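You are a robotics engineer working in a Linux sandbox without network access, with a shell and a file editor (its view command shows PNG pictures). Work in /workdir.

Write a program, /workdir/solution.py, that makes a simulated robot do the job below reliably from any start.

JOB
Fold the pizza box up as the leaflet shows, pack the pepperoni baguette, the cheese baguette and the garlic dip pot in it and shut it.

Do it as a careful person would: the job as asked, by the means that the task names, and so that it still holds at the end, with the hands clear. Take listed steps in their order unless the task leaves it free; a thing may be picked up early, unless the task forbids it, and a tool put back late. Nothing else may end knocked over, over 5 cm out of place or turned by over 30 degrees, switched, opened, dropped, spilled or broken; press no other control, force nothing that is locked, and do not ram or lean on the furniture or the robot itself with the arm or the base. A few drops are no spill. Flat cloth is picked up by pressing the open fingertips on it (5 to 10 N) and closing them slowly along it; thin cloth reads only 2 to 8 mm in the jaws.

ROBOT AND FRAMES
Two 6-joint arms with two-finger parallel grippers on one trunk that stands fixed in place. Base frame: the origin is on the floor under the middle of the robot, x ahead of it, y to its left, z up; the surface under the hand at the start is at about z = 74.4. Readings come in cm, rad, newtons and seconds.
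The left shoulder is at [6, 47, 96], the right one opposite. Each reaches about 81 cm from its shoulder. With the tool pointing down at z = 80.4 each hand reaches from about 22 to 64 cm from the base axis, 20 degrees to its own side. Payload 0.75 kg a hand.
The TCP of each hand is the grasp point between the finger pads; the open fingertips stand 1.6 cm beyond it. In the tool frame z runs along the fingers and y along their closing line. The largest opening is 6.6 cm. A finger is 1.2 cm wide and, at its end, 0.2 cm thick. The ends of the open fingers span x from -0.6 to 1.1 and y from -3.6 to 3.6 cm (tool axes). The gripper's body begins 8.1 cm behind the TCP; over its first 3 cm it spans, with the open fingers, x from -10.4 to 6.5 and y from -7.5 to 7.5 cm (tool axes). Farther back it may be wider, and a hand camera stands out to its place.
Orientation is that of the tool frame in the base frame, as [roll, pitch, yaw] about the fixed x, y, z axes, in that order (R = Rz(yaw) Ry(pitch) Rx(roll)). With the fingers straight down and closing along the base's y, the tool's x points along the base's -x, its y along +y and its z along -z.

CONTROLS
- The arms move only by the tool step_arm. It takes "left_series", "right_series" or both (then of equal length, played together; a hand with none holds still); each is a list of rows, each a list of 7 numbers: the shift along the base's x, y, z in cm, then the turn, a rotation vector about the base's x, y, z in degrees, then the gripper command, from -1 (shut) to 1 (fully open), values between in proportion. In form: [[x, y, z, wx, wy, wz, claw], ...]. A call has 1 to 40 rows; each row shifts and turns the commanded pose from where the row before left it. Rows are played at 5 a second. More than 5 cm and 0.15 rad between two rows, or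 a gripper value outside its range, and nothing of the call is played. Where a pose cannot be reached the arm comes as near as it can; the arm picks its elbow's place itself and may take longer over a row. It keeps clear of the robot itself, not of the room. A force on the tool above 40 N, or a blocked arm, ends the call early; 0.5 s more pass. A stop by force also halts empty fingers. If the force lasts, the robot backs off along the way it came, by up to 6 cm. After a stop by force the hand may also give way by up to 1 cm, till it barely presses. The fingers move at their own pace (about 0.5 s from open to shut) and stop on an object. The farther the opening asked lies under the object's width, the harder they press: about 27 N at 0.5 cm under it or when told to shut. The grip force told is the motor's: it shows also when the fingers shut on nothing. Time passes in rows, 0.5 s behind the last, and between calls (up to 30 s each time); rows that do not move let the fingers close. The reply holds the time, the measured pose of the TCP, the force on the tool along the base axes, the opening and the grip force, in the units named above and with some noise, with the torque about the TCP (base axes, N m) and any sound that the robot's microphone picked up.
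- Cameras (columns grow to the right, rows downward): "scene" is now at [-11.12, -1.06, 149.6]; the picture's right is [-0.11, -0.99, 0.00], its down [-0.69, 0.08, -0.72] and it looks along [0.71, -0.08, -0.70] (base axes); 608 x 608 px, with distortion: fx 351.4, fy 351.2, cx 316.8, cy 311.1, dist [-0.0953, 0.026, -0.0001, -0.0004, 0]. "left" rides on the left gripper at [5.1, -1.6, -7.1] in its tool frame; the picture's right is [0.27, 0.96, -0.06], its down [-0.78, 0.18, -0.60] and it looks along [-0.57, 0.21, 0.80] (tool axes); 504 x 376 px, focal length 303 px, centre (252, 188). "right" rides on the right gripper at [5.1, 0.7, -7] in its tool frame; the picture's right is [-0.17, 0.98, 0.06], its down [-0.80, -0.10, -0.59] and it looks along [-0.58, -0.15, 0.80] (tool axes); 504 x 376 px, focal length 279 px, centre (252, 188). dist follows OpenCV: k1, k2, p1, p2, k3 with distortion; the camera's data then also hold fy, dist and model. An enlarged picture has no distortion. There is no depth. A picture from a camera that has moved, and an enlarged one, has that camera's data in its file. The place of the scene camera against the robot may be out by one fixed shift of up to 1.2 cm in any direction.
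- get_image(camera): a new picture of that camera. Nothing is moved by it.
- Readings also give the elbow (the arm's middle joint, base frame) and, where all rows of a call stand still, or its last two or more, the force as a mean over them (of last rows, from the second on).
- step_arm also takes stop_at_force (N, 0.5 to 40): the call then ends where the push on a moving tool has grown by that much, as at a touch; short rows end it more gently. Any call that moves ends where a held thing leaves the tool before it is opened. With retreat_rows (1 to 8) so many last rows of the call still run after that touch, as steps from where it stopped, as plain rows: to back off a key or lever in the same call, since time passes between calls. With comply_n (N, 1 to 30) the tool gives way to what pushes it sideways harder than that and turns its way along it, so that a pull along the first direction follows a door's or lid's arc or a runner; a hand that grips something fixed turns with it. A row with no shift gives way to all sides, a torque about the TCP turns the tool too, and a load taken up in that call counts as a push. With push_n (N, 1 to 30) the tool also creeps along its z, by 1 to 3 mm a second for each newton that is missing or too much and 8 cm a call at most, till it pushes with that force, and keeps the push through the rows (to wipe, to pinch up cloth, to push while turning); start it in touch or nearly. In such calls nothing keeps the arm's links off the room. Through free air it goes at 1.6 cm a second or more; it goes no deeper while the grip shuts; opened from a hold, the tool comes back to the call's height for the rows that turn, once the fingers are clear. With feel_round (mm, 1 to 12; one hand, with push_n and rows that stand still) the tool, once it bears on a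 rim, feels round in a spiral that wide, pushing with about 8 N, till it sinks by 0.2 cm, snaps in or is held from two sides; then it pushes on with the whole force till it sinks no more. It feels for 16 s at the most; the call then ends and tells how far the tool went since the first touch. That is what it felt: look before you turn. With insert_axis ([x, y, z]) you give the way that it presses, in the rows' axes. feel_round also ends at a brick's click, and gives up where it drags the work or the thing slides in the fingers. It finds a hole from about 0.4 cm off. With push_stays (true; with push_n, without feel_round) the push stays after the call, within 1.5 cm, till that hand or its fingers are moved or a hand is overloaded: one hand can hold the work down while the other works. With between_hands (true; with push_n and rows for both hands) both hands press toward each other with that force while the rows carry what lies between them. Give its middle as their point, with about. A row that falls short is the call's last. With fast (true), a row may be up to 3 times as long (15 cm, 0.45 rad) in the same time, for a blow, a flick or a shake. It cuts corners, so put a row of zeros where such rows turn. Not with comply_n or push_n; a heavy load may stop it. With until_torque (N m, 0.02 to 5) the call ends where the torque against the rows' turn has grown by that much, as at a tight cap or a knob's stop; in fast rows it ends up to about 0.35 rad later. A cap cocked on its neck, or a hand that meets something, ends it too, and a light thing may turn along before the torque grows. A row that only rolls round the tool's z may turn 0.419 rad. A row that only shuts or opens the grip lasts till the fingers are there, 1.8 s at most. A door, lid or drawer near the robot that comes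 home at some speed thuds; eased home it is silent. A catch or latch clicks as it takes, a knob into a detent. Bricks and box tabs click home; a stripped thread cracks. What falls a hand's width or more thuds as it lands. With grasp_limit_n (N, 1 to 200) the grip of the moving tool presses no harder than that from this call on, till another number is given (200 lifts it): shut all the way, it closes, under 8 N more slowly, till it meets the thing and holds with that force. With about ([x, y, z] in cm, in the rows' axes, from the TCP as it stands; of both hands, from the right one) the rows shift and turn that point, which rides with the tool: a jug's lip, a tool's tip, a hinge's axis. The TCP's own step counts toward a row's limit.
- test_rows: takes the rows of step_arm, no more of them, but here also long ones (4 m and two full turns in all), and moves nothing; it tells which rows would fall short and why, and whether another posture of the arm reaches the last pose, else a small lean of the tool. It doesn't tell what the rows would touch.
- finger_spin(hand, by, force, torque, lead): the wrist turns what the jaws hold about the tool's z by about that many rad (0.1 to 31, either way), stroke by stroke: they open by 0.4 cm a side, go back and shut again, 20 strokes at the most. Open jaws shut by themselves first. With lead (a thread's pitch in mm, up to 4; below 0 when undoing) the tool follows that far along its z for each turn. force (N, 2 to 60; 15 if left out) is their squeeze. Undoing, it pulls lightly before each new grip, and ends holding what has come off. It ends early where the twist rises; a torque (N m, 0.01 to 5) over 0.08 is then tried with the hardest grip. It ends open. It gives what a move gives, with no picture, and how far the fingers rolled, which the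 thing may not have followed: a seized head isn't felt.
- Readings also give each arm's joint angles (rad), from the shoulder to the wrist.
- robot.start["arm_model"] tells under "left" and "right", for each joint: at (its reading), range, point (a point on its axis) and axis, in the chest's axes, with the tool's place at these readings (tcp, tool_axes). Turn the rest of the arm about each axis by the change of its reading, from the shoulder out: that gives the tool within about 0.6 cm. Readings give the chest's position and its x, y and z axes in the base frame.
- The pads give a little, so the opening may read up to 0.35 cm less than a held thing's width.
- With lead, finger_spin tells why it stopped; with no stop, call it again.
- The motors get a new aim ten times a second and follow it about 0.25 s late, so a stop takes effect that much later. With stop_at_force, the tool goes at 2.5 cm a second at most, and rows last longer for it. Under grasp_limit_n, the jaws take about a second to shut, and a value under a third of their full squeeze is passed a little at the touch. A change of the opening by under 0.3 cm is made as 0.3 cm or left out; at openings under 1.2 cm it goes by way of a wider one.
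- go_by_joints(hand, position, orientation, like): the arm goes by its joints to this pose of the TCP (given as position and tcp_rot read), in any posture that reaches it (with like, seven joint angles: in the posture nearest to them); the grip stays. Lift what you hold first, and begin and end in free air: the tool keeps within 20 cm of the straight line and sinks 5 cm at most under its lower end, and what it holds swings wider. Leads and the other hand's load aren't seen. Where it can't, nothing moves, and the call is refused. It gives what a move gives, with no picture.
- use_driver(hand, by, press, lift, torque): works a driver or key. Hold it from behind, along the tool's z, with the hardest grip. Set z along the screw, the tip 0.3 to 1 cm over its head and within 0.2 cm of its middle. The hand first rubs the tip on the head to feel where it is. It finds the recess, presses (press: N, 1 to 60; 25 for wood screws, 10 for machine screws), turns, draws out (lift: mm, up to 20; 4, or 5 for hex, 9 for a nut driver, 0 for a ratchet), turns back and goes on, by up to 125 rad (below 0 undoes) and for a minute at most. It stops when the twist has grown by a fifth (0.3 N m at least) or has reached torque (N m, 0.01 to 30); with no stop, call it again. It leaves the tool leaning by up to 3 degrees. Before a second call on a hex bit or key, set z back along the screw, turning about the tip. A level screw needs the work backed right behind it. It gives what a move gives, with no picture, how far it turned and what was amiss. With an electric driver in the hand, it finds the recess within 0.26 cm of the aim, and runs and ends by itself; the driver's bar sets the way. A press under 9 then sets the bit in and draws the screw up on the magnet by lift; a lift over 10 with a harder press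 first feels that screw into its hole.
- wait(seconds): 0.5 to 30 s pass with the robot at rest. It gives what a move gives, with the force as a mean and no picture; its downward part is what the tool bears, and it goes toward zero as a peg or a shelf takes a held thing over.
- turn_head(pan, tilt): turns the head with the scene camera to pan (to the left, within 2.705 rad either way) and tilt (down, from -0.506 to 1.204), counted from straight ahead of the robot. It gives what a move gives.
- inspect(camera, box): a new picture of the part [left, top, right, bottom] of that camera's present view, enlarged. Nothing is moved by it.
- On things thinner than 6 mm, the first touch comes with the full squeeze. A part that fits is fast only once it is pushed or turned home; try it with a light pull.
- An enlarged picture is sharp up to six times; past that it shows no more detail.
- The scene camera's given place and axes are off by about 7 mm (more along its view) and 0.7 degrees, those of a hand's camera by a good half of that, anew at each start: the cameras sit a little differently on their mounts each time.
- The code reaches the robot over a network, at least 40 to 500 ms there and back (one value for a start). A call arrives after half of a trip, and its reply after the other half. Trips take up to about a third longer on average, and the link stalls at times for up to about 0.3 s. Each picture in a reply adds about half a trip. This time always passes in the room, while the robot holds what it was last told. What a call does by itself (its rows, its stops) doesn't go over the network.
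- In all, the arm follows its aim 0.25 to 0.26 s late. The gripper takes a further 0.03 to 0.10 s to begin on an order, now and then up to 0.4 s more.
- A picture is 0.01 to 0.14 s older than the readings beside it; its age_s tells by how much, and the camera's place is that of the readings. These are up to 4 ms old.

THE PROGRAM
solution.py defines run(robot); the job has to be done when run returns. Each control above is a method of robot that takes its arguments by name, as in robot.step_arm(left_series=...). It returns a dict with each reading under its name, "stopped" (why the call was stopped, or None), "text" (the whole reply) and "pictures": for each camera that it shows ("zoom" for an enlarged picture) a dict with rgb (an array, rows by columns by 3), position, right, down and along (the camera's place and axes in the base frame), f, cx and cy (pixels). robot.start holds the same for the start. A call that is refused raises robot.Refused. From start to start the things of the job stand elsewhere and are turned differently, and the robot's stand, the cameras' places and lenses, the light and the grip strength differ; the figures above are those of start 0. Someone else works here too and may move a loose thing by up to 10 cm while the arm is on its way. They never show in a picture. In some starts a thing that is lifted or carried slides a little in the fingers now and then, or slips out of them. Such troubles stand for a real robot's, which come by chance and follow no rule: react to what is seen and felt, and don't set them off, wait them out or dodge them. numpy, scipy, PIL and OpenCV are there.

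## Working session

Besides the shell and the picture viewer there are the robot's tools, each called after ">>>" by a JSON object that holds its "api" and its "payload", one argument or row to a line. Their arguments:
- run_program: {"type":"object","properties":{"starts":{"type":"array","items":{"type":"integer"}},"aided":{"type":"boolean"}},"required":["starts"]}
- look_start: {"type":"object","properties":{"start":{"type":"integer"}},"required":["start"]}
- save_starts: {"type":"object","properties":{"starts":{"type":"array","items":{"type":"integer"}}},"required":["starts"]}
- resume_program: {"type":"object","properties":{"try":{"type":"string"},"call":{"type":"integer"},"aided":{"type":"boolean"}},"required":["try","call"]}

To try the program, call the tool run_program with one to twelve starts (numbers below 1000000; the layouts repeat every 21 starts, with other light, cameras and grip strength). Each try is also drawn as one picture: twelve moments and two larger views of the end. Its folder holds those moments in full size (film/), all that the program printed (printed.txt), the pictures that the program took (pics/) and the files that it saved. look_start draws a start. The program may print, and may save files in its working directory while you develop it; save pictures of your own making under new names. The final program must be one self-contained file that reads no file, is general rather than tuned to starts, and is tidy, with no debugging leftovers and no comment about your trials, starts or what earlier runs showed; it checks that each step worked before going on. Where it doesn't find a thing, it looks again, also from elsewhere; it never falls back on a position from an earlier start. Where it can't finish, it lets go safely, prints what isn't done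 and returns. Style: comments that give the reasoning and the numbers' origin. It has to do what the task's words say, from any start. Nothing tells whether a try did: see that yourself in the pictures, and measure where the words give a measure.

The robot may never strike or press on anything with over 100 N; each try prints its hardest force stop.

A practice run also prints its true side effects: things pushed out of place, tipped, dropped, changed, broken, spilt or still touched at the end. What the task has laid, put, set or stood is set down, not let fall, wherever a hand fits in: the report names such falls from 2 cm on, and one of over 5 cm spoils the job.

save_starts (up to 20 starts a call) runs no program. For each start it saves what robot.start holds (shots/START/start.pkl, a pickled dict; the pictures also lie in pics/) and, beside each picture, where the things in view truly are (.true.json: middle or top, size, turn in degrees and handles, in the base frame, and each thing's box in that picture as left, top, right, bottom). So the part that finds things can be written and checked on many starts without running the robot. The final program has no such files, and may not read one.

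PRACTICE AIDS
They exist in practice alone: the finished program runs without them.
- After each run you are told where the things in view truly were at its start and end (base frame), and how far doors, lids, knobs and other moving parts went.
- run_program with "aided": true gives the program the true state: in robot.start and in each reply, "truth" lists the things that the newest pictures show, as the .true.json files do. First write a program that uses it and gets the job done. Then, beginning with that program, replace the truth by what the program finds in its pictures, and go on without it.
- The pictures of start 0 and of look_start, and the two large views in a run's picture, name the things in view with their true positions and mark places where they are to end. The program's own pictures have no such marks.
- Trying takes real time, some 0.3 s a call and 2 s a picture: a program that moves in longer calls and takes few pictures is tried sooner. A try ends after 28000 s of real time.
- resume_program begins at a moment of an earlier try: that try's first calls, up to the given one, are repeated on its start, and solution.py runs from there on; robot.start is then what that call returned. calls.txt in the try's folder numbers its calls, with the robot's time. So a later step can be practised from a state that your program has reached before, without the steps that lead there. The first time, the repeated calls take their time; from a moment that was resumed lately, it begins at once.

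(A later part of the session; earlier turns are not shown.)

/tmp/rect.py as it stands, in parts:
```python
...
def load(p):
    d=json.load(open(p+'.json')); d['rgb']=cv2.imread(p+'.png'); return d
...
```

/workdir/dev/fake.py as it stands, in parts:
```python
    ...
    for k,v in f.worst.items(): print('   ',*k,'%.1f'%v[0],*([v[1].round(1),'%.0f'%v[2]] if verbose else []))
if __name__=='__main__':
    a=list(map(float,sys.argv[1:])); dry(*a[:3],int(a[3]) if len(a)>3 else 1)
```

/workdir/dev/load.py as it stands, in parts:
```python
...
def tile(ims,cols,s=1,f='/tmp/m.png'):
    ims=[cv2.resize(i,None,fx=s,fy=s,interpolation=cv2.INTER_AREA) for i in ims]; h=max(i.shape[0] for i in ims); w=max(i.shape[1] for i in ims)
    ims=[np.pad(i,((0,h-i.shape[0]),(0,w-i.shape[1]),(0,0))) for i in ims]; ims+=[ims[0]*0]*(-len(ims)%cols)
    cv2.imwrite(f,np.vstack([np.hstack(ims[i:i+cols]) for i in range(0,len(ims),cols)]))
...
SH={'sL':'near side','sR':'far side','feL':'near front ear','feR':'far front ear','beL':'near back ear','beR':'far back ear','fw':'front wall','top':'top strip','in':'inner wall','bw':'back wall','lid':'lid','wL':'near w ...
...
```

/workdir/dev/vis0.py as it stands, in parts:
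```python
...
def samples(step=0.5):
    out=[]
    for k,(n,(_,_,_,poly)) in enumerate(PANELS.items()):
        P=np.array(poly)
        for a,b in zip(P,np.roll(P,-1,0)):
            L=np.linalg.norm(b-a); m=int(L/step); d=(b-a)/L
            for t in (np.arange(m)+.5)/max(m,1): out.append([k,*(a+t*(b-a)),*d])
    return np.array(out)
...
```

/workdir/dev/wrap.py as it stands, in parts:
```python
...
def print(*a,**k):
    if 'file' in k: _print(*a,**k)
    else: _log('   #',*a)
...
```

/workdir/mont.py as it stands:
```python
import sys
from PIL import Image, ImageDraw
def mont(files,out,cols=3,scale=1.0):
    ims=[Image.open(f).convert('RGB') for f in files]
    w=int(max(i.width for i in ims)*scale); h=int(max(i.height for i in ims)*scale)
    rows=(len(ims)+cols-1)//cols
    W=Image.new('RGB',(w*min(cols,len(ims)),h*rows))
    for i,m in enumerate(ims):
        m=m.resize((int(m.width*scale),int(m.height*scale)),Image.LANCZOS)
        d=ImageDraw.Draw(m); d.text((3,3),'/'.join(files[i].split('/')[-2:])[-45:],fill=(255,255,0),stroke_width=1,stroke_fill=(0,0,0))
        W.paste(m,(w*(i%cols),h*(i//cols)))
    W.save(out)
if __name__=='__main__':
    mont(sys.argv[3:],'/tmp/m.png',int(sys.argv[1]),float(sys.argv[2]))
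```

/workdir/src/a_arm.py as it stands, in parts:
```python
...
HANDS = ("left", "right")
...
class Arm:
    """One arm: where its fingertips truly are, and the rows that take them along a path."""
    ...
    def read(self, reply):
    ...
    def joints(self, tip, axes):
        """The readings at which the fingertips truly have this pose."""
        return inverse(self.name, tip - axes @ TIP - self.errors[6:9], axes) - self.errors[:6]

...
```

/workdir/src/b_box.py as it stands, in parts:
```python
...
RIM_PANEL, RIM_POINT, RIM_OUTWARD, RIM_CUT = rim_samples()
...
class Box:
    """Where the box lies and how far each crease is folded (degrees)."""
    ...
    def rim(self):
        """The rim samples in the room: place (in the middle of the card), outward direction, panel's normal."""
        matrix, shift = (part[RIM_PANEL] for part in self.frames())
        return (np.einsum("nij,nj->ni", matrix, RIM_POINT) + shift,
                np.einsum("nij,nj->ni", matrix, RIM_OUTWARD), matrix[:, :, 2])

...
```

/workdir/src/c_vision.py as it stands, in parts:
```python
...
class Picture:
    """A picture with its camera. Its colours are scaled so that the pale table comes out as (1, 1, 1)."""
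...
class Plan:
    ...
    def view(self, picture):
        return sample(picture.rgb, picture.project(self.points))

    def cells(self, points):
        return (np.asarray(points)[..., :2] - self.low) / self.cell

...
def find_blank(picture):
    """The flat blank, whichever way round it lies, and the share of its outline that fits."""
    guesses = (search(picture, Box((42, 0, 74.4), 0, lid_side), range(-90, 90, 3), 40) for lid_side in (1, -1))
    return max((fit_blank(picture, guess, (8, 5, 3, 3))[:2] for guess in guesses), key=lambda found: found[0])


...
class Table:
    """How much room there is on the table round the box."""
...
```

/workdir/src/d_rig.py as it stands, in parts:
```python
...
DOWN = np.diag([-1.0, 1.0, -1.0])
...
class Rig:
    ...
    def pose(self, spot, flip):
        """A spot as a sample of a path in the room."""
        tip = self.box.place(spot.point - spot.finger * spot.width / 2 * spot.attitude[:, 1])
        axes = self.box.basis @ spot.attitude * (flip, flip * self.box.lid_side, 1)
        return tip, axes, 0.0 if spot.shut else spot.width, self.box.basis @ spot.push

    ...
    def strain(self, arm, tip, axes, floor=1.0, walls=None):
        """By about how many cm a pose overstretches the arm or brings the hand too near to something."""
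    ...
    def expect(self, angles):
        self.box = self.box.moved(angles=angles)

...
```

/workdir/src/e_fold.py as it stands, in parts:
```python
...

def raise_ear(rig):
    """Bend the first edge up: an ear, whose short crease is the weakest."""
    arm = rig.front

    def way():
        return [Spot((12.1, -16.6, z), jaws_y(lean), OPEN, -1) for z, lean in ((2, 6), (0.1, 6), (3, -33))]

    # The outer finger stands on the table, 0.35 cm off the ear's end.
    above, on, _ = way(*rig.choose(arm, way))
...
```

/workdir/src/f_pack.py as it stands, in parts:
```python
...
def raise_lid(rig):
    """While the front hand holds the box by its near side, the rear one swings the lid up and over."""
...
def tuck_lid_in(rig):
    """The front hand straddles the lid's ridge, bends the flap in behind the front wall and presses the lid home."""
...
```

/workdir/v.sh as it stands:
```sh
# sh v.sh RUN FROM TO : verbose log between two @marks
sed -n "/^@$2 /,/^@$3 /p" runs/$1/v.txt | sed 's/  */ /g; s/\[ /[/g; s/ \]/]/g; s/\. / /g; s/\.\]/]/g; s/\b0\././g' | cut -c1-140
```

```bash
cd /workdir && ls runs/055_start2/pics | head -20; python3 mont.py 4 0.6 runs/055_start{1,2,9,14}/pics/$(ls runs/055_start2/pics | grep 'scene.png' | sed -n 2p); cat shots/2/pics/000_scene.true.json | head -c 2500
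```

```text
000_left.json
000_left.png
000_right.json
000_right.png
000_scene.json
000_scene.png
004_scene.json
004_scene.png
005_zoom.json
005_zoom.png
006_zoom.json
006_zoom.png
007_zoom.json
007_zoom.png
011_left.json
011_left.png
016_left.json
016_left.png
021_left.json
021_left.png
{"time_s": 0.0, "things": [{"name": "pizza box", "centre": [42.3, -15.3, 74.6], "size": [20.3, 21.3, 0.3], "yaw": 3.0, "tilt": 0, "foot_top_z": [74.5, 74.8], "box": [263, 262, 341, 323]}, {"name": "pepperoni baguette", "centre": [29.9, -47.8, 75.7], "size": [12.1, 4.6, 1.7], "yaw": 60.0, "tilt": 0, "foot_top_z": [74.8, 76.6], "box": [386, 288, 424, 305]}, {"name": "pizza box inside", "top": [42.3, -15.2, 74.8], "size": [17.6, 17.6], "yaw": 3.0}, {"name": "cheese baguette", "centre": [33.3, -55.1, 75.7], "size": [12.1, 4.6, 1.7], "yaw": 27.0, "tilt": 0, "foot_top_z": [74.8, 76.6], "box": [404, 272, 436, 297]}, {"name": "garlic dip pot", "centre": [49.1, 30.0, 75.7], "size": [5.0, 5.0, 2.4], "yaw": 46.0, "tilt": 0, "foot_top_z": [74.5, 76.8], "box": [152, 292, 169, 307]}, {"name": "baking tray", "centre": [31.5, -50.9, 74.9], "size": [16.6, 18.6, 0.9], "yaw": -135.0, "tilt": 0, "foot_top_z": [74.5, 75.4], "box": [378, 266, 441, 319]}, {"name": "pizza box inner wall", "centre": [43.2, -33.8, 74.6], "handles": [[43.3, -35.4, 74.6]], "moves": "turns", "axis": [-1.0, -0.05, 0.0], "pivot": [43.1, -31.5, 74.6], "now": 0.0, "shut_open": [90.0, 0.0], "box": [335, 258, 368, 301]}, {"name": "pizza box wall top", "centre": [43.1, -31.1, 74.6], "moves": "turns", "axis": [-1.0, -0.05, 0.0], "pivot": [43.0, -30.8, 74.6], "now": -0.0, "shut_open": [90.0, 0.0], "box": [333, 259, 355, 302]}, {"name": "pizza box left front ear", "centre": [30.4, -29.2, 74.6], "handles": [[31.5, -31.4, 74.6]], "moves": "turns",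 "axis": [-1.0, -0.05, 0.0], "pivot": [30.2, -26.3, 74.6], "now": -0.0, "shut_open": [90.0, 0.0], "box": [340, 303, 361, 318]}, {"name": "pizza box left back ear", "centre": [29.1, -3.0, 74.6], "handles": [[29.9, -0.9, 74.6]], "moves": "turns", "axis": [1.0, 0.05, 0.0], "pivot": [29.1, -5.7, 74.6], "now": 0.0, "shut_open": [90.0, 0.0], "box": [261, 323, 281, 338]}, {"name": "pizza box front wall", "centre": [42.9, -28.4, 74.6], "moves": "turns", "axis": [-1.0, -0.05, 0.0], "pivot": [42.8, -26.0, 74.6], "now": -0.0, "shut_open": [90.0, 0.0], "box": [320, 259, 354, 306]}, {"name": "pizza box left lid wing", "centre": [29.4, 10.0, 74.6], "handles": [[28.0, 11.0, 74.6]], "moves": "turns", "axis": [-0.05, 1.0, 0.0], "pivot": [31.3, 9.8, 74.6], "now": 0.0, "shut_open": [90.0, 0.0], "box": [197, 326, 259, 353]}, {"name": "pizza box back wall", "centre": [41.6, -2.3, 74.6], "moves": "turns", "axis": [1.0, 0.05, 0.0], "pivot": [41.7, -4.7, 74.6], "now": -0.0, "shut_open": [90.0, 
```

View /tmp/m.png

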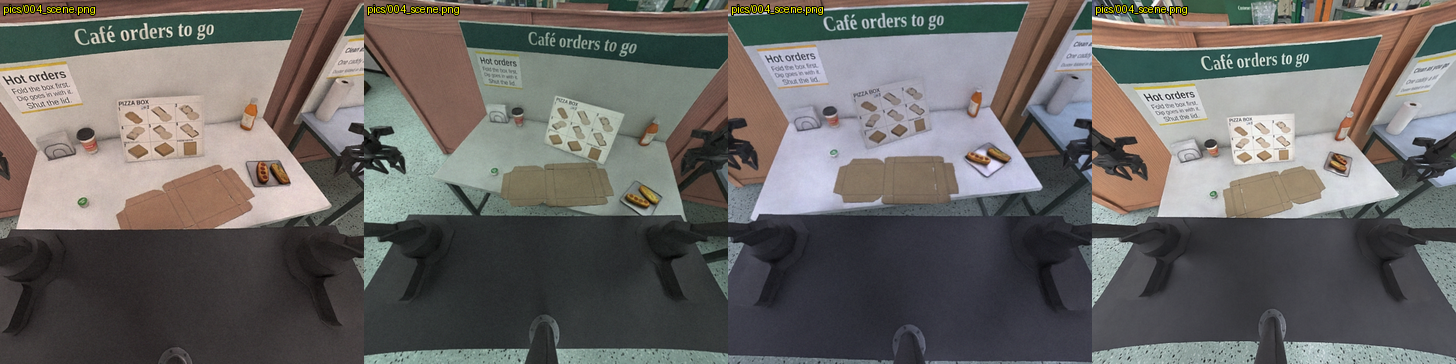

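```bash
cd /workdir && cat > /tmp/lay.py <<'E'
exec(open('/workdir/dev/load.py').read())
out={}
for n in range(20):
    s=pickle.load(open(f'shots/{n}/start.pkl','rb')); T={t['name']:t for t in json.load(open(f'shots/{n}/pics/000_scene.true.json'))['things']}
    names=[k for k in T if 'pizza box ' not in k]
    if n==0: print(names)
    f=lambda k:(np.round(T[k]['centre'][:2]).astype(int).tolist()+[round(T[k].get('yaw',0))]) if k in T else None
    print(n,'box',f('pizza box'),'pot',f('garlic dip pot'),'tray',f('baking tray'),*[(k[:7],f(k)) for k in names if 'leaf' in k or 'table' in k or 'counter' in k], 'bag',f('pepperoni baguette'),f('cheese baguette'))
E
python3 /tmp/lay.py
```

```text
['pizza box', 'pepperoni baguette', 'cheese baguette', 'garlic dip pot', 'baking tray']
0 box [42, -10, -8] pot [41, 39, -126] tray [40, -52, 73] bag [45, -56, -104] [33, -50, -112]
1 box [38, -14, 24] pot [35, 41, -45] tray None bag [52, -44, -9] [51, -52, -166]
2 box [42, -15, 3] pot [49, 30, 46] tray [32, -51, -135] bag [30, -48, 60] [33, -55, 27]
3 box [35, -20, 5] pot [36, 31, -71] tray [39, -53, 3] bag [37, -57, -161] [36, -49, 3]
4 box [41, -1, 10] pot [35, 46, -174] tray None bag [51, -42, 73] [43, -44, -102]
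5 box [41, -12, -11] pot [54, 45, -139] tray None bag [44, -58, 144] [47, -51, 131]
6 box [49, -14, 3] pot [54, 35, -149] tray [48, -50, -153] bag [47, -46, 11] [52, -53, -159]
7 box [44, -6, 34] pot [33, 47, 112] tray None bag [52, -37, -149] [52, -47, 11]
8 box [46, -7, 5] pot [22, 39, 11] tray None bag [57, -38, -140] [62, -43, -146]
9 box [43, -3, 1] pot [59, 42, 92] tray None bag [55, -38, 64] [58, -49, -127]
10 box [45, -5, 18] pot [57, 35, -134] tray [40, -46, -66] bag [45, -43, 118] [36, -48, 71]
11 box [36, -9, -15] pot [28, 20, 157] tray [34, -44, -32] bag [33, -46, -25] [35, -40, 163]
12 box [47, -4, 19] pot [38, 47, -109] tray None bag [68, -47, -21] [72, -36, 156]
13 box [42, -10, 30] pot [35, 45, 150] tray [45, -45, 58] bag [43, -41, 31] [50, -48, 55]
14 box [37, 8, -162] pot [36, 35, 77] tray None bag [66, -47, 28] [60, -44, -131]
15 box [49, -1, 13] pot [64, 43, -44] tray None bag [51, -33, 112] [58, -40, -139]
16 box [47, -11, 2] pot [62, 28, -72] tray [42, -46, -108] bag [37, -43, 71] [45, -48, 33]
17 box [38, -7, 32] pot [39, 40, 98] tray [63, -44, 61] bag [59, -43, 100] [68, -47, -129]
18 box [38, -13, -6] pot [54, 24, 171] tray None bag [43, -45, 6] [48, -54, 16]
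19 box [45, 3, 3] pot [27, 43, 91] tray None bag [60, -45, 176] [63, -38, 3]
```

>>> {"api": "save_starts", "payload": {
  "starts": [20,21,22,23,30,31,33,35,36,41,44,56]
}}

```text
shots/20: start.pkl, pics/000_scene.true.json, pics/000_right.true.json, pics/000_left.true.json
shots/21: start.pkl, pics/000_scene.true.json, pics/000_right.true.json, pics/000_left.true.json
shots/22: start.pkl, pics/000_scene.true.json, pics/000_right.true.json, pics/000_left.true.json
shots/23: start.pkl, pics/000_scene.true.json, pics/000_right.true.json, pics/000_left.true.json
shots/30: start.pkl, pics/000_scene.true.json, pics/000_right.true.json, pics/000_left.true.json
shots/31: start.pkl, pics/000_scene.true.json, pics/000_right.true.json, pics/000_left.true.json
shots/33: start.pkl, pics/000_scene.true.json, pics/000_right.true.json, pics/000_left.true.json
shots/35: start.pkl, pics/000_scene.true.json, pics/000_right.true.json, pics/000_left.true.json
shots/36: start.pkl, pics/000_scene.true.json, pics/000_right.true.json, pics/000_left.true.json
shots/41: start.pkl, pics/000_scene.true.json, pics/000_right.true.json, pics/000_left.true.json
shots/44: start.pkl, pics/000_scene.true.json, pics/000_right.true.json, pics/000_left.true.json
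shots/56: start.pkl, pics/000_scene.true.json, pics/000_right.true.json, pics/000_left.true.json
```

```bash
cd /workdir && sed -i 's/for n in range(20):/for n in [20,41,21,22,23,44,30,31,33,35,56,36]:/' /tmp/lay.py && python3 /tmp/lay.py
```

```text
20 box [44, -14, 0] pot None tray [27, -55, -8] bag [27, -51, -25] [27, -59, -25]
41 box [44, -14, 0] pot [51, 34, -63] tray [27, -55, -8] bag [27, -51, -25] [27, -59, -25]
21 box [42, -10, -8] pot [41, 39, -126] tray [40, -52, 73] bag [45, -56, -104] [33, -50, -112]
22 box [38, -14, 24] pot [35, 41, -45] tray [52, -47, 2] bag [52, -44, -9] [51, -52, -166]
23 box [42, -15, 3] pot [49, 30, 46] tray [32, -51, -135] bag [30, -48, 60] [33, -55, 27]
44 box [42, -15, 3] pot [49, 30, 46] tray [32, -51, -135] bag [30, -48, 60] [33, -55, 27]
30 box [43, -3, 1] pot [59, 42, 92] tray None bag [55, -38, 64] [58, -49, -127]
31 box [45, -5, 18] pot [57, 35, -134] tray [40, -46, -66] bag [45, -43, 118] [36, -48, 71]
33 box [47, -4, 19] pot [38, 47, -109] tray None bag [68, -46, -21] [72, -36, 156]
35 box [37, 8, -162] pot [36, 35, 77] tray None bag [66, -47, 28] [60, -44, -131]
56 box [37, 8, -162] pot [36, 35, 77] tray None bag [66, -47, 28] [60, -44, -131]
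36 box [49, -1, 13] pot [64, 43, -44] tray [55, -36, 51] bag [51, -33, 112] [58, -40, -139]
```

```bash
cd /workdir && cat > dev/reach.py <<'E'
# teleporting dry run: worst strain per move as a function of the box pose
exec(open('/workdir/dev/load.py').read())
class Tele(Rig):
    def __init__(s,box):
        s.arms=[Arm(h) for h in HANDS]; s.box=box; s.engaged=[]; s.untouched=False; s.clicks=0; s.worst={}; s.name=''; s.rest()
    def put(s,a,tip,axes,w):
        a.q=a.joints(tip,axes); a.aim=(tip,axes); a.width=w; a.opening=max(w,5 if s.name in('raise_ear','put_in') else .2); a.torque=np.zeros(3); a.force=a.moment=np.zeros(3); a.pose=lambda:(tip,axes); a.relax=a.carry_on=lambda:None
    def rest(s):
        for a,sg in zip(s.arms,(1,-1)): s.put(a,np.array([28,sg*58,99.]),DOWN,6.6)
        s.engaged=[]
    park=rest
    def survey(s,*g): pass
    def wait(s,t): pass
    def play(s,*paths,**k):
        for p in paths:
            if p.samples: s.put(p.arm,*p.samples[-1][:3])
        return True
    def travel(s,*a): pass
    def go(s,arm,*spots,**k):
        for sp in spots:
            t,A,w,_=s.pose(sp,arm.flip); st=s.strain(arm,t,A); key=s.name,arm.name[0]; s.worst[key]=max(s.worst.get(key,0),st)
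        s.put(arm,t,A,w); return True
def moves(rig):
    M=[('raise_ear',raise_ear,dict(feR=16)),('c_near',crease_near_side,dict(sL=20)),('f_near',partial(fold_side,s=-1),dict(sL=84)),('flatten',flatten_ear,{}),('c_far',crease_far_side,{}),('f_far',partial(fold_side,s=1),dict(sR=84))]
    M+=[(n,partial(fold_ear,s=s,end=e,name=SH[n]),{n:92}) for e,s,n in ((-1,-1,'feL'),(-1,1,'feR'),(1,-1,'beL'),(1,1,'beR'))]
    M+=[('stand',partial(stand_side_up,s=1),{}),('c_front',crease_front_wall,dict(fw=14)),('c_top',crease_top_strip,dict(top=60)),('roll',roll_front_over,{'fw':90,'top':81,'in':98})]
    M+=[('c_lid',crease_lid,{}),('w_far',partial(fold_wing,s=1),dict(wR=95)),('w_near',partial(fold_wing,s=-1),dict(wL=95)),('flap',fold_flap,dict(flap=72)),('close',lambda r:(raise_lid(r),tuck_lid_in(r)),{})]
    return M
def dry(x,y,yaw,side=1,only=None,z=74.4):
    rig=Tele(Box((x,y*side,z),yaw*side,side))
    for n,m,a in moves(rig):
        rig.name=n
        if not only or n in only: m(rig)
        rig.expect({SH[k]:v for k,v in a.items()}); rig.park()
    return rig.worst
if __name__=='__main__':
    only=sys.argv[1:]; ys=range(-24,7,3); R={}
    for x in (39,41,43,45):
        for yaw in (-10,0,10):
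            for y in ys:
                for k,v in dry(x,y,yaw,only=only).items(): R.setdefault(k[0],{}).setdefault((x,yaw),{}).setdefault(y,[]).append(v)
    print('%9s'%'',*['%9s'%('%d/%d'%k) for k in next(iter(R.values()))])
    for n,D in R.items():
        o=[]
        for k,v in D.items():
            ok=[y for y in ys if max(v[y])<.6]; o.append('%9s'%(f'{min(ok)}..{max(ok)}' if ok else '(%.1f@%d)'%min((max(v[y]),y) for y in ys)))
        print('%9s'%n,*o)
E
time python3 dev/reach.py
```

```text
             39/-10      39/0     39/10    41/-10      41/0     41/10    43/-10      43/0     43/10    45/-10      45/0     45/10
raise_ear   -24..-9  -24..-12  -24..-12  -24..-12  -24..-15  -24..-15  -24..-15  -24..-18  -24..-18  -24..-18  -24..-21  -24..-21
   c_near  -24..-15 (1.4@-21) (2.6@-18)  -24..-15   -21..-6 (0.9@-15)  -24..-15   -21..-6   -21..-3  -24..-12   -21..-3   -21..-6
   f_near  (2.7@-3) (2.2@-21)    -12..6  (1.8@-6)    -21..6    -21..6    -18..6    -18..6    -18..6    -15..6    -18..6    -18..6
  flatten    -24..6    -24..6    -24..6    -24..6    -24..6    -24..6    -24..6    -24..6    -24..6    -24..6    -24..6    -24..6
    c_far    -12..6    -12..6 (2.2@-18)     -9..6    -15..6  -15..-15     -6..6    -12..6    -12..6     -3..6     -9..6    -12..3
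    f_far    -21..6    -21..6    -21..3    -18..6    -21..6   -21..-3    -18..6    -18..3   -18..-6    -15..6    -18..0   -18..-9
      feL    -21..6    -21..6    -21..6    -18..6    -18..6    -21..6    -18..6    -18..6    -18..6    -15..6    -18..6    -18..6
      feR    -21..6    -21..6    -21..6    -18..6    -18..6    -21..6    -18..6    -18..6    -18..6    -15..6    -18..6    -18..6
      beL    -24..6    -24..6    -18..6    -21..6    -24..6    -24..6    -21..6    -24..6    -24..6    -18..6    -21..6    -24..6
      beR    -15..6    -18..6    -21..6    -12..6    -18..6    -18..6    -12..6    -15..6    -18..6     -9..6    -15..6    -15..6
    stand    -21..6    -21..6    -21..3    -18..6    -21..6    -21..0    -18..6    -18..6   -18..-3    -15..6    -18..3   -18..-6
  c_front    -15..6    -12..6 (2.0@-12)    -15..6    -15..6    -12..6    -15..6    -12..6     -9..6    -12..6    -12..6     -9..6
    c_top    -18..3    -21..3    -21..3    -18..3    -18..3    -18..0    -18..0    -18..0    -18..0    -15..0    -15..0   -18..-3
     roll  (0.8@-3) (0.8@-18)  (0.8@-3)  (0.8@-3) (0.8@-15)  (0.8@-3)  (0.8@-3) (0.8@-15)  (0.8@-3)  (0.8@-3) (0.8@-12)  (0.8@-3)
    c_lid  -24..-12  -24..-12   -24..-9  -24..-15  -24..-12  -24..-12  -24..-15  -24..-15  -24..-12  -24..-18  -24..-15  -24..-15
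    w_far  -18..-12  -21..-12   -24..-9 (1.1@-12)  -24..-12   -24..-9 (6.4@-12)  -24..-12   -24..-9 (8.2@-12)  -24..-15  -24..-12
   w_near  -24..-12 (1.9@-24) (5.6@-18)  -24..-12   -24..-9 (4.7@-24)  -24..-12  -24..-12 (4.1@-18)  -24..-15  -24..-12 (2.5@-21)
     flap  -24..-12   -24..-9   -24..-9  -24..-12  -24..-12   -24..-9  -24..-15  -24..-12   -24..-9  -24..-15  -24..-15  -24..-12
    close (1.9@-15)    -18..3    -18..3    -15..0    -15..3    -18..3    -12..3    -15..0    -15..0     -9..0    -12..0    -15..0
real	0m18.477s
user	0m18.542s
sys	0m0.050s
```

```bash
cd /workdir && sh v.sh 055_start9 253 272; sh v.sh 055_start9 384 421; sh v.sh 055_start1 450 477; grep -h "passed its limit" runs/055_start9/calls.txt runs/055_start9/printed.txt | head -2; head -c 600 runs/055_start9/calls.txt
```

```text
@253 t=618 fold_side 1
 chose fold_side l [40, 0] 1 strain .0
 256 fold_side l [0 4 2] e [.2 .1 .4] F [-2 3 4] w5.0 sL=84
 257 fold_side l [0 4 .6] e [.1 -.1 .4] F [-6 9 19] w5.0 fw=1 y=-66
 press l [.1 3.86 1.04]
 chose fold_side r [20] 1 strain .0
 260 fold_side r [15.8 -5.5 1.5] e [-.2 -.1 -.5] F [5 2 2] w6.5
 261 fold_side r [14.8 -5.5 .8] e [.1 .1 .3] F [25 12 -7] w6.5
 262 fold_side r [14.8 -5.5 .8] e [.1 0 -.1] F [19 9 0] w6.6 sR=16
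 263 fold_side r [10.2 -5.5 3.8] e [-.2 .1 .5] F [21 7 -3] w4.1 sR=95
 264 fold_side r [8.7 -5.5 3.8] e [.2 .1 .3] F [24 9 -3] w3.1 sR=111 fw=-2
 ! 265 fold_side stopped stopped in row 3 (left hand): the force on the tool passed its limit at 42 N (the rea
 266 fold_side r [7.8 -5.5 3.3] e [1 -.3 .9] F [-2 -2 1] w3.0 sR=93 fw=0 x=422 yaw=1
 268 fold_side r [11.5 -5.5 3.8] e [-.4 .3 -.1] F [-18 -9 1] w4.0 sR=64
 = [43.2 -7.5] -0 sR=67(63) p314
@272 t=689 fold_side 1
@384 STEP fold_front
@384 t=988 crease_front_wall
 chose crease_front_wall r [30, 0] 1 strain .0
 387 crease_front r [0 -12.4 2] e [.1 .1 0] F [1 0 3] w0.0 sR=84
 388 crease_front r [0 -12.4 .6] e [0 -.1 0] F [-10 -6 19] w0.0
 press r [.01 -12.48 .62]
 chose pinch_side l [40] 1 strain .0
 391 pinch_side l [-11 5 5.9] e [-.2 .1 -.2] F [2 -1 5] w3.5
 392 pinch_side l [-10.4 5 2.1] e [.4 -.1 .1] F [-1 3 6] w3.5 sL=87
 393 pinch_side l [-10.4 5 2.1] e [.1 .2 .1] F [8 -7 -7] w3.5 beL=86
 394 pinch_side l [-10.4 5 2.1] e [.2 0 .1] F [-5 9 8] w0.2 sL=89 beL=83
 395 tip_up l [-10.4 1 10.8] e [.3 1.8 -2.1] F [-12 27 -1] w0.2 sL=91 fw=24 y=-83 tilt=24
 397 tip_up l [-10.4 4.2 5.5] e [.1 .1 -.6] F [5 1 -3] w0.2 fw=10 x=422 y=-76 tilt=10
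 399 tip_up l [-10.4 5 2.3] e [.5 -.6 1.9] F [2 -1 3] w0.2 sL=84 x=425 y=-82 tilt=4
 = [43.5 -9] -2 beL=92(83) fw=7(9) p452
@402 t=1032 crease_front_wall
 chose crease_front_wall r [30, 0] 1 strain .0
 405 crease_front r [0 -12.4 2] e [.2 -.3 -.1] F [-8 -3 5] w0.0 tilt=0
 406 crease_front r [0 -12.4 .6] e [.2 0 .1] F [-1 -2 12] w0.0 fw=-0 y=-80
 press r [.21 -12.4 .62]
 chose pinch_side l [40] 1 strain .0
 409 pinch_side l [-11 5 5.9] e [.3 .4 0] F [1 -1 5] w3.5
 410 pinch_side l [-10.4 5 2.1] e [-.4 -.1 .2] F [-5 7 5] w3.5
 411 pinch_side l [-10.4 5 2.1] e [-0 -0 -.1] F [-8 7 6] w3.5 sL=88 beL=81
 412 pinch_side l [-10.4 5 2.1] e [.4 .1 0] F [9 -10 -6] w0.2 beL=77
 413 tip_up l [-10.4 1 10.8] e [.3 1.8 -2.4] F [-16 30 -6] w0.2 sL=92 fw=23 y=-90 tilt=24
 ! 415 tip_up stopped stopped in row 5 (left hand): the force on the tool passed its limit at 40 N (the rea
 416 tip_up l [-10.4 4.2 5.3] e [0 -.4 -.1] F [-7 8 0] w0.2 fw=11 x=423 y=-86 tilt=11
 418 tip_up l [-10.4 5 2.3] e [-.2 0 -0] F [2 -1 5] w0.2 sL=89 fw=10 x=419 y=-84 yaw=-3 tilt=0
 = [42.8 -9.3] -3 beL=92(73) fw=8(10) p471
@421 t=1076 crease_top_strip
@450 t=1104 fold_wing 1
 chose fold_wing l [50] -1 strain .0
 453 fold_wing l [13.1 36.5 1.5] e [0 .1 -.1] F [-5 5 5] w5.0 in=98
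 454 fold_wing l [13.1 32.3 .6] e [-.2 -0 -.2] F [-5 5 7] w5.0
 455 fold_wing l [13.1 32.3 1.2] e [.2 -0 0] F [0 0 -9] w5.0
 chose fold_wing r [45, 0] -1 strain .0
 457 fold_wing r [2 26.5 2] e [.1 -.2 -.1] F [-11 -9 6] w3.0 bw=-2 lid=9
 458 fold_wing r [2 26.5 .6] e [.4 .1 .7] F [-6 -5 17] w3.0 lid=7 wR=12 y=-191 yaw=11
 press r [2.41 26.04 .54]
 460 fold_wing l [13.4 32.2 1.1] e [.4 .5 .1] F [-4 12 0] w5.1 bw=-4 lid=5 wR=24 y=-196
 461 fold_wing l [12.8 32 1.7] e [.8 .7 -.3] F [17 0 -18] w5.1 wR=29
 462 fold_wing l [12.1 31.8 2.2] e [1.2 .9 -.1] F [19 3 -14] w5.1 wR=42
 ! 463 fold_wing stopped stopped in row 3 (left hand): the arm was blocked (hand on something outside); the co
 464 fold_wing l [11.2 31.6 2.4] e [1.8 1.5 .1] F [-6 6 2] w5.0
 465 fold_wing l [10.3 31.4 2.6] e [2.1 1.6 0] F [16 2 -6] w5.0 wR=54
 466 fold_wing l [9.2 31.2 2.8] e [1.4 1.7 .3] F [14 9 3] w5.0 wR=88 x=413
 ! 467 fold_wing stopped stopped in row 4 (left hand): the arm was blocked (hand on something outside); the co
 468 fold_wing l [8.2 31.2 2.7] e [2.5 1.8 .3] F [0 1 0] w5.0 lid=3 wR=83 x=415 yaw=13
 469 fold_wing l [7.3 31.2 1.8] e [2.9 1.9 .5] F [11 12 22] w4.8 wR=92
 ! 470 fold_wing stopped stopped in row 5 (left hand): the force on the tool passed its limit at 40 N (the rea
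 471 fold_wing l [7 31.2 1.3] e [3.7 2.2 1.1] F [0 1 1] w4.7 wR=74
 473 fold_wing l [11.2 32 3.5] e [.2 .5 -.4] F [-8 11 3] w5.1 wR=69 y=-198
 = [40.8 -18] 13 lid=1(5) wR=62(50) p529
@477 t=1164 crease_lid
1 5.6 s step_arm
2 6.8 s turn_head
3 6.8 s get_image
4 7.5 s inspect
5 7.6 s inspect
6 7.8 s inspect
7 14.0 s step_arm
8 15.1 s wait
9 15.2 s get_image
10 23.9 s step_arm
11 27.5 s step_arm
12 28.6 s wait
13 28.7 s get_image
14 32.6 s step_arm
15 33.7 s wait
16 33.8 s get_image
17 38.3 s step_arm
18 39.4 s wait
19 39.5 s get_image
20 48.4 s step_arm
21 49.5 s wait
22 49.5 s get_image
23 55.8 s step_arm
24 56.9 s wait
25 57.0 s get_image
26 64.5 s step_arm
27 65.6 s wait
28 65.7 s get_image
29 69.5 s step_arm
30 69.6 s inspect
31 76.4 s step_arm
32 77.5 s wait
33 77.5 s get_image
34 86.2 s step
```

```bash
cd /workdir && cat > /tmp/tab.py <<'E'
exec(open('/workdir/dev/load.py').read())
ims=[]; D={}
for n in list(range(20))+[41]:
    s=pickle.load(open(f'shots/{n}/start.pkl','rb')); p=Picture(s['pictures']['scene']); fit,b=find_blank(p); t=Table(p,b)
    D[n%21]=(b.origin,b.yaw,b.lid_side,t.room,t.overhang)
    im=np.clip(t.plan.view(p)[...,::-1]*200,0,255).astype('u1').copy()
    im[(t.overhang>0)&(t.overhang<1)]=(0,0,255); im[(t.room>0)&(t.room<.8)]=(255,0,0)
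    for y in (-14,-4): 
        for c in Box((42,y*b.lid_side,74),0,b.lid_side).rim()[0][RIM_CUT]: im[tuple(t.plan.cells(c).round().astype(int)[::-1])]=(0,160,0) if y==-14 else (255,0,255)
    im=np.ascontiguousarray(im.transpose(1,0,2)[::-1,::-1])[20:150,20:290]; im=im.copy(); cv2.putText(im,str(n%21),(2,16),0,.6,(0,255,255),2); ims.append(im)
pickle.dump(D,open('/tmp/tables.pkl','wb')); tile(ims,4,1.4)
E
python3 /tmp/tab.py
```

```text
(no output)
```

View /tmp/m.png

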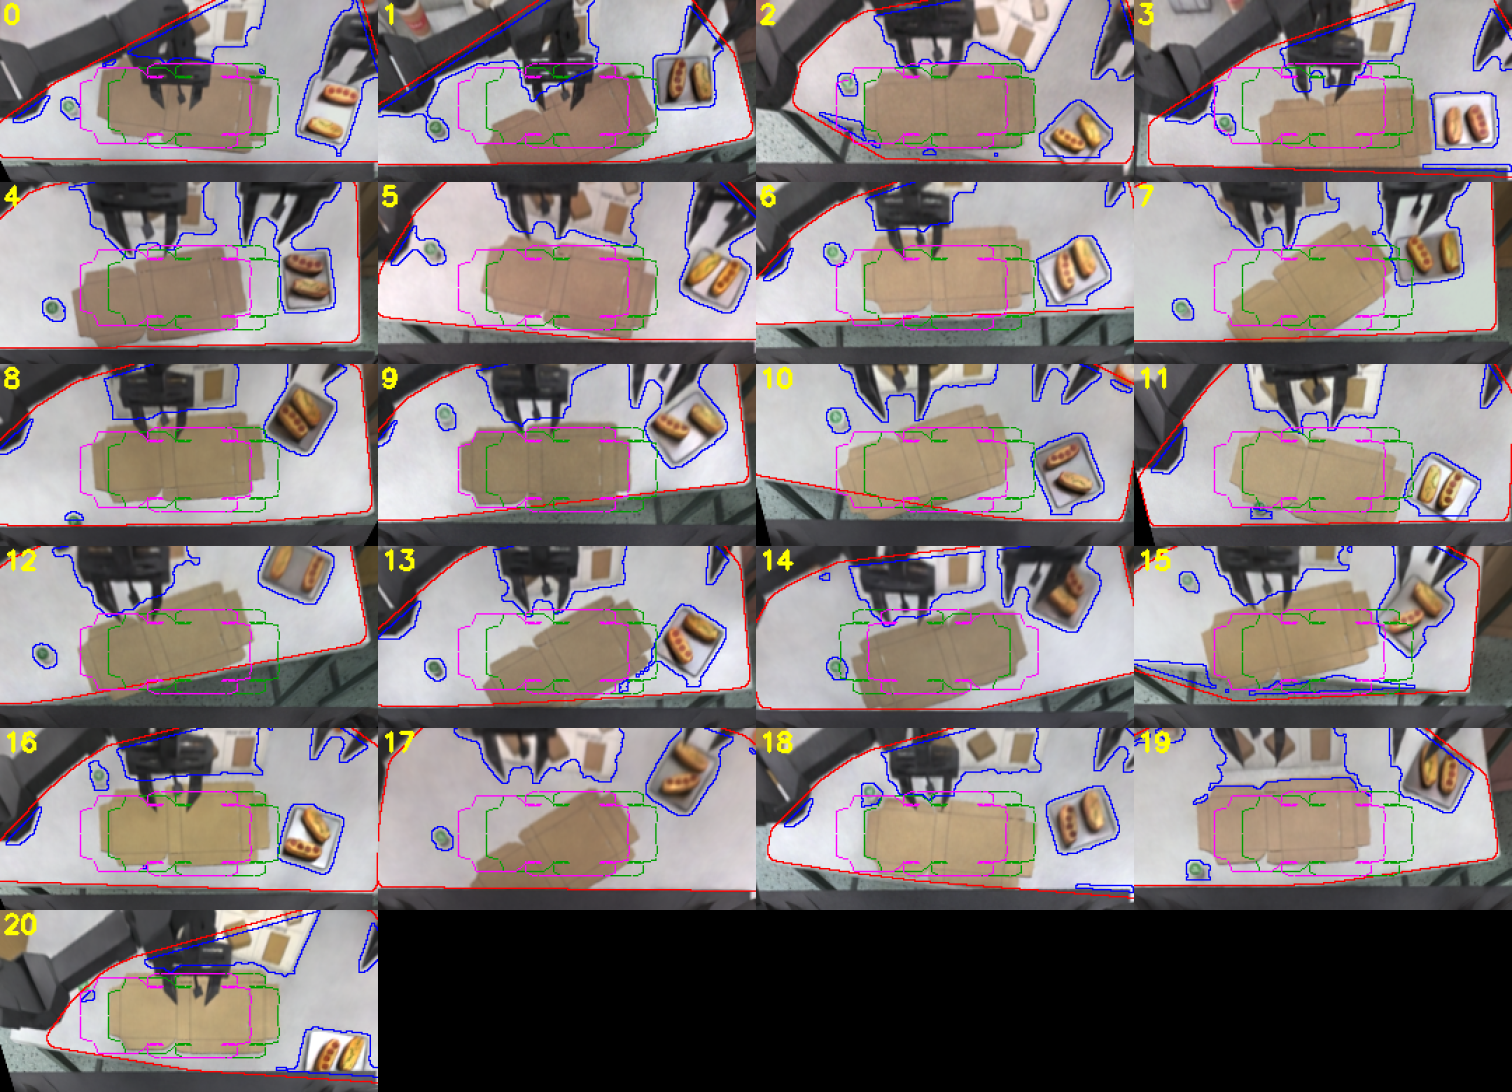

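```bash
cd /workdir && grep -n "^@" runs/054_start0/v.txt | sed -n '14,30p' | cut -c1-70; grep "fold_wing\|fold_flap" runs/054_start0/v.txt | sed 's/  */ /g; s/\[ /[/g; s/ \]/]/g; s/\. / /g; s/\.\]/]/g; s/\b0\././g; s/fold_//' | cut -c1-120
```

```text
160:@255 t=0 fold_ear 1 1 far back ear
177:@276 t=0 stand_side_up 1
188:@291 STEP fold_front
189:@291 t=0 crease_front_wall
202:@309 t=0 crease_top_strip
219:@331 t=0 roll_front_over
262:@377 STEP fold_lid_edges
263:@378 t=0 slide
270:@388 t=0 crease_lid
283:@406 t=0 fold_wing 1
304:@432 t=0 fold_wing 1
324:@457 t=0 fold_wing -1
344:@482 t=0 fold_wing -1
364:@507 t=0 crease_lid
377:@525 t=0 fold_flap
390:@543 STEP pack
391:@545 t=0 slide
@406 t=0 wing 1
 chose wing l [50] 1 strain .0
 409 wing l [13.1 36.5 1.5] e [.1 .1 .3] F [-13 2 5] w5.0 in=97 tilt=0
 410 wing l [13.1 32.3 .6] e [-.1 0 -.3] F [-12 3 6] w5.0
 411 wing l [13.1 32.3 .6] e [-0 0 -.2] F [1 0 -7] w5.0
 412 wing l [13.1 32.3 1.2] e [-.1 -.1 .2] F [19 -5 -9] w5.0
 chose wing r [45, 0] -1 strain .0
 414 wing r [2 26.5 2] e [.1 0 .2] F [-9 -12 6] w3.0 bw=2 lid=8 tilt=2
 415 wing r [2 26.5 .6] e [.3 .5 1.1] F [0 0 16] w3.0 lid=5 wR=11 x=415 y=-176
 417 wing l [13.4 32.5 1.1] e [.5 .6 .2] F [-19 12 0] w5.2 wR=26 x=413 y=-180 tilt=6
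 418 wing l [12.8 32.5 1.7] e [.8 .6 .2] F [27 0 -13] w5.1 wR=36
 419 wing l [12.1 32.5 2.2] e [.6 .6 .6] F [25 3 -7] w5.1 wR=57
 420 wing l [11.2 32.5 2.4] e [.6 .6 .6] F [23 5 -1] w5.0 wR=73
 421 wing l [10.3 32.5 2.6] e [.3 .3 .3] F [19 9 6] w5.0 wR=98
 422 wing l [9.3 32.5 2.8] e [-4.3 -4.4 -1.5] F [15 -2 -2] w5.0 wR=157
 423 wing l [8.2 32.5 2.7] e [-.3 -.4 -.1] F [7 -1 0] w5.0 wR=92
 424 wing l [7.3 32.5 1.8] e [.3 .7 -.5] F [9 -3 -4] w5.0 wR=84
 425 wing l [6.9 32.5 1.1] e [.3 .4 -0] F [4 0 1] w5.0
 427 wing l [11.2 32.5 3.5] e [-.3 -.3 -.3] F [-16 3 4] w5.0 wR=61
@432 t=0 wing 1
 chose wing l [50] 1 strain .0
 435 wing l [13.1 36.5 1.5] e [-0 -0 .1] F [-14 3 6] w5.0 lid=6 wR=66 tilt=0
 436 wing l [13.1 32.3 .6] e [-.1 .1 -.1] F [-16 5 6] w5.0
 437 wing l [13.1 32.3 1.2] e [.2 .1 -0] F [0 0 -7] w5.0
 chose wing r [45, 0] -1 strain .0
 439 wing r [2 26.5 2] e [.1 -.1 .1] F [-9 -12 5] w3.0
 440 wing r [2 26.5 .6] e [.1 0 .1] F [-7 -8 15] w3.1 lid=3 tilt=5
 442 wing l [13.4 32.5 1.1] e [-.2 -.8 1] F [-17 5 4] w5.0
 443 wing l [12.8 32.5 1.7] e [-.5 -.4 -.4] F [21 -6 -8] w5.0
 444 wing l [12.1 32.5 2.2] e [-.4 -0 -.5] F [19 -6 -8] w5.0 wR=72
 445 wing l [11.2 32.5 2.4] e [-.1 .1 -.5] F [19 -5 -8] w5.0 wR=84
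 446 wing l [10.3 32.5 2.6] e [-.1 .2 -.5] F [20 -5 -10] w5.0 wR=104
 447 wing l [9.3 32.5 2.8] e [.2 .3 .1] F [19 -4 -8] w5.0 wR=114
 448 wing l [8.2 32.5 2.7] e [.3 .5 -.1] F [17 -4 -6] w5.0 wR=133
 449 wing l [7.3 32.5 1.8] e [.4 .5 .2] F [17 -3 -4] w5.0 wR=149
 450 wing l [6.9 32.5 1.1] e [.3 .5 -.2] F [5 1 6] w5.0 wR=171
 452 wing l [11.2 32.5 3.5] e [0 -.1 -0] F [-15 4 4] w5.0 wR=102
@457 t=0 wing -1
 chose wing l [50] 1 strain .0
 460 wing l [-13.1 36.5 1.5] e [0 0 .1] F [-5 1 5] w5.0 lid=5 tilt=0
 461 wing l [-13.1 32.3 .6] e [-.1 .1 -0] F [-5 4 5] w5.0
 462 wing l [-13.1 32.3 1.2] e [.1 -0 .1] F [0 3 -8] w5.0
 chose wing r [45, 0] -1 strain .0
 464 wing r [-2 26.5 2] e [.2 0 .2] F [-8 -10 6] w3.0 lid=7
 465 wing r [-2 26.5 .6] e [.4 .3 1.2] F [-3 -6 19] w3.1 lid=6 wL=12 tilt=2
 467 wing l [-13.4 32.5 1.1] e [.3 -.2 .2] F [-3 0 0] w5.1 lid=2 wL=40 x=419 y=-183 yaw=-2 tilt=4
 468 wing l [-12.8 32.5 1.7] e [-.2 -.1 -.2] F [-7 0 -18] w5.1 wL=48
 469 wing l [-12.1 32.5 2.2] e [.2 -0 .1] F [-6 -1 -15] w5.1 wL=74
 470 wing l [-11.2 32.5 2.4] e [.1 .1 0] F [-14 1 3] w5.0 wL=89
 471 wing l [-10.3 32.5 2.6] e [-.1 .2 -.1] F [-15 3 3] w5.0 wL=104
 472 wing l [-9.3 32.5 2.8] e [-.4 .1 -.5] F [-17 5 4] w5.1 wL=119
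 473 wing l [-8.2 32.5 2.7] e [.4 0 .1] F [-12 1 6] w5.0 wL=141
 474 wing l [-7.3 32.5 1.8] e [.1 0 0] F [-9 1 8] w4.9 wL=156
 475 wing l [-6.9 32.5 1.1] e [-.1 .1 -.1] F [-5 0 8] w4.9 wL=171
 477 wing l [-11.2 32.5 3.5] e [.2 .4 .1] F [8 -4 -9] w5.0 wL=102
@482 t=0 wing -1
 chose wing l [50] 1 strain .0
 485 wing l [-13.1 36.5 1.5] e [0 -0 0] F [-4 3 5] w5.0 lid=4 tilt=0
 486 wing l [-13.1 32.3 .6] e [-0 .1 -.1] F [-5 4 6] w5.0
 487 wing l [-13.1 32.3 1.2] e [0 0 .1] F [1 0 -9] w5.0
 chose wing r [45, 0] -1 strain .0
 489 wing r [-2 26.5 2] e [-0 -.1 0] F [-8 -10 5] w3.0
 490 wing r [-2 26.5 .6] e [.1 0 .1] F [-7 -9 14] w3.0 lid=1 tilt=3
 492 wing l [-13.4 32.5 1.1] e [1.1 -.2 .6] F [2 -2 0] w5.0
 493 wing l [-12.8 32.5 1.7] e [.4 -0 .3] F [-1 0 -8] w5.0
 494 wing l [-12.1 32.5 2.2] e [.3 .3 -0] F [-2 0 -7] w5.0
 495 wing l [-11.2 32.5 2.4] e [-0 .3 -.4] F [-6 2 4] w5.0
 496 wing l [-10.3 32.5 2.6] e [-.1 .2 -.3] F [-7 2 5] w5.0
 497 wing l [-9.3 32.5 2.8] e [-.6 .1 -.5] F [-8 4 4] w5.0 wL=108
 498 wing l [-8.2 32.5 2.7] e [-.7 -.1 -.4] F [-10 4 5] w5.0 wL=128
 499 wing l [-7.3 32.5 1.8] e [-.7 -.2 -.2] F [-10 3 8] w5.0 wL=150
 500 wing l [-6.9 32.5 1.1] e [-.3 -.2 -0] F [-8 3 7] w4.9 wL=167
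 502 wing l [-11.2 32.5 3.5] e [.4 .5 .1] F [8 -3 -9] w5.0 wL=102
@525 t=0 flap
 chose flap l [] 1 strain .0
 528 flap l [0 41.7 1.5] e [.1 0 -.1] F [-7 2 5] w6.0 tilt=0
 529 flap l [0 38.5 .6] e [-.1 -0 -.1] F [-7 3 5] w6.0
 chose flap r [45, 0] -1 strain .0
 531 flap r [0 25 2] e [0 -.1 .1] F [-9 -10 5] w3.0 lid=8 tilt=2
 532 flap r [0 25 .6] e [.1 .2 .2] F [1 1 12] w3.0 lid=5 flap=13 y=-185 tilt=7
 534 flap l [0 35.7 3.2] e [-.3 -1.2 .8] F [1 1 4] w3.0 flap=109
 535 flap l [0 34.9 3.1] e [-.3 -1.1 .5] F [-6 2 9] w2.9 flap=122
 536 flap l [0 34.2 2.8] e [-.3 -.9 .4] F [-5 -3 14] w2.7 flap=132
 538 flap l [0 37.7 2.5] e [-.3 -.6 1.4] F [-2 0 13] w2.9 flap=72
```

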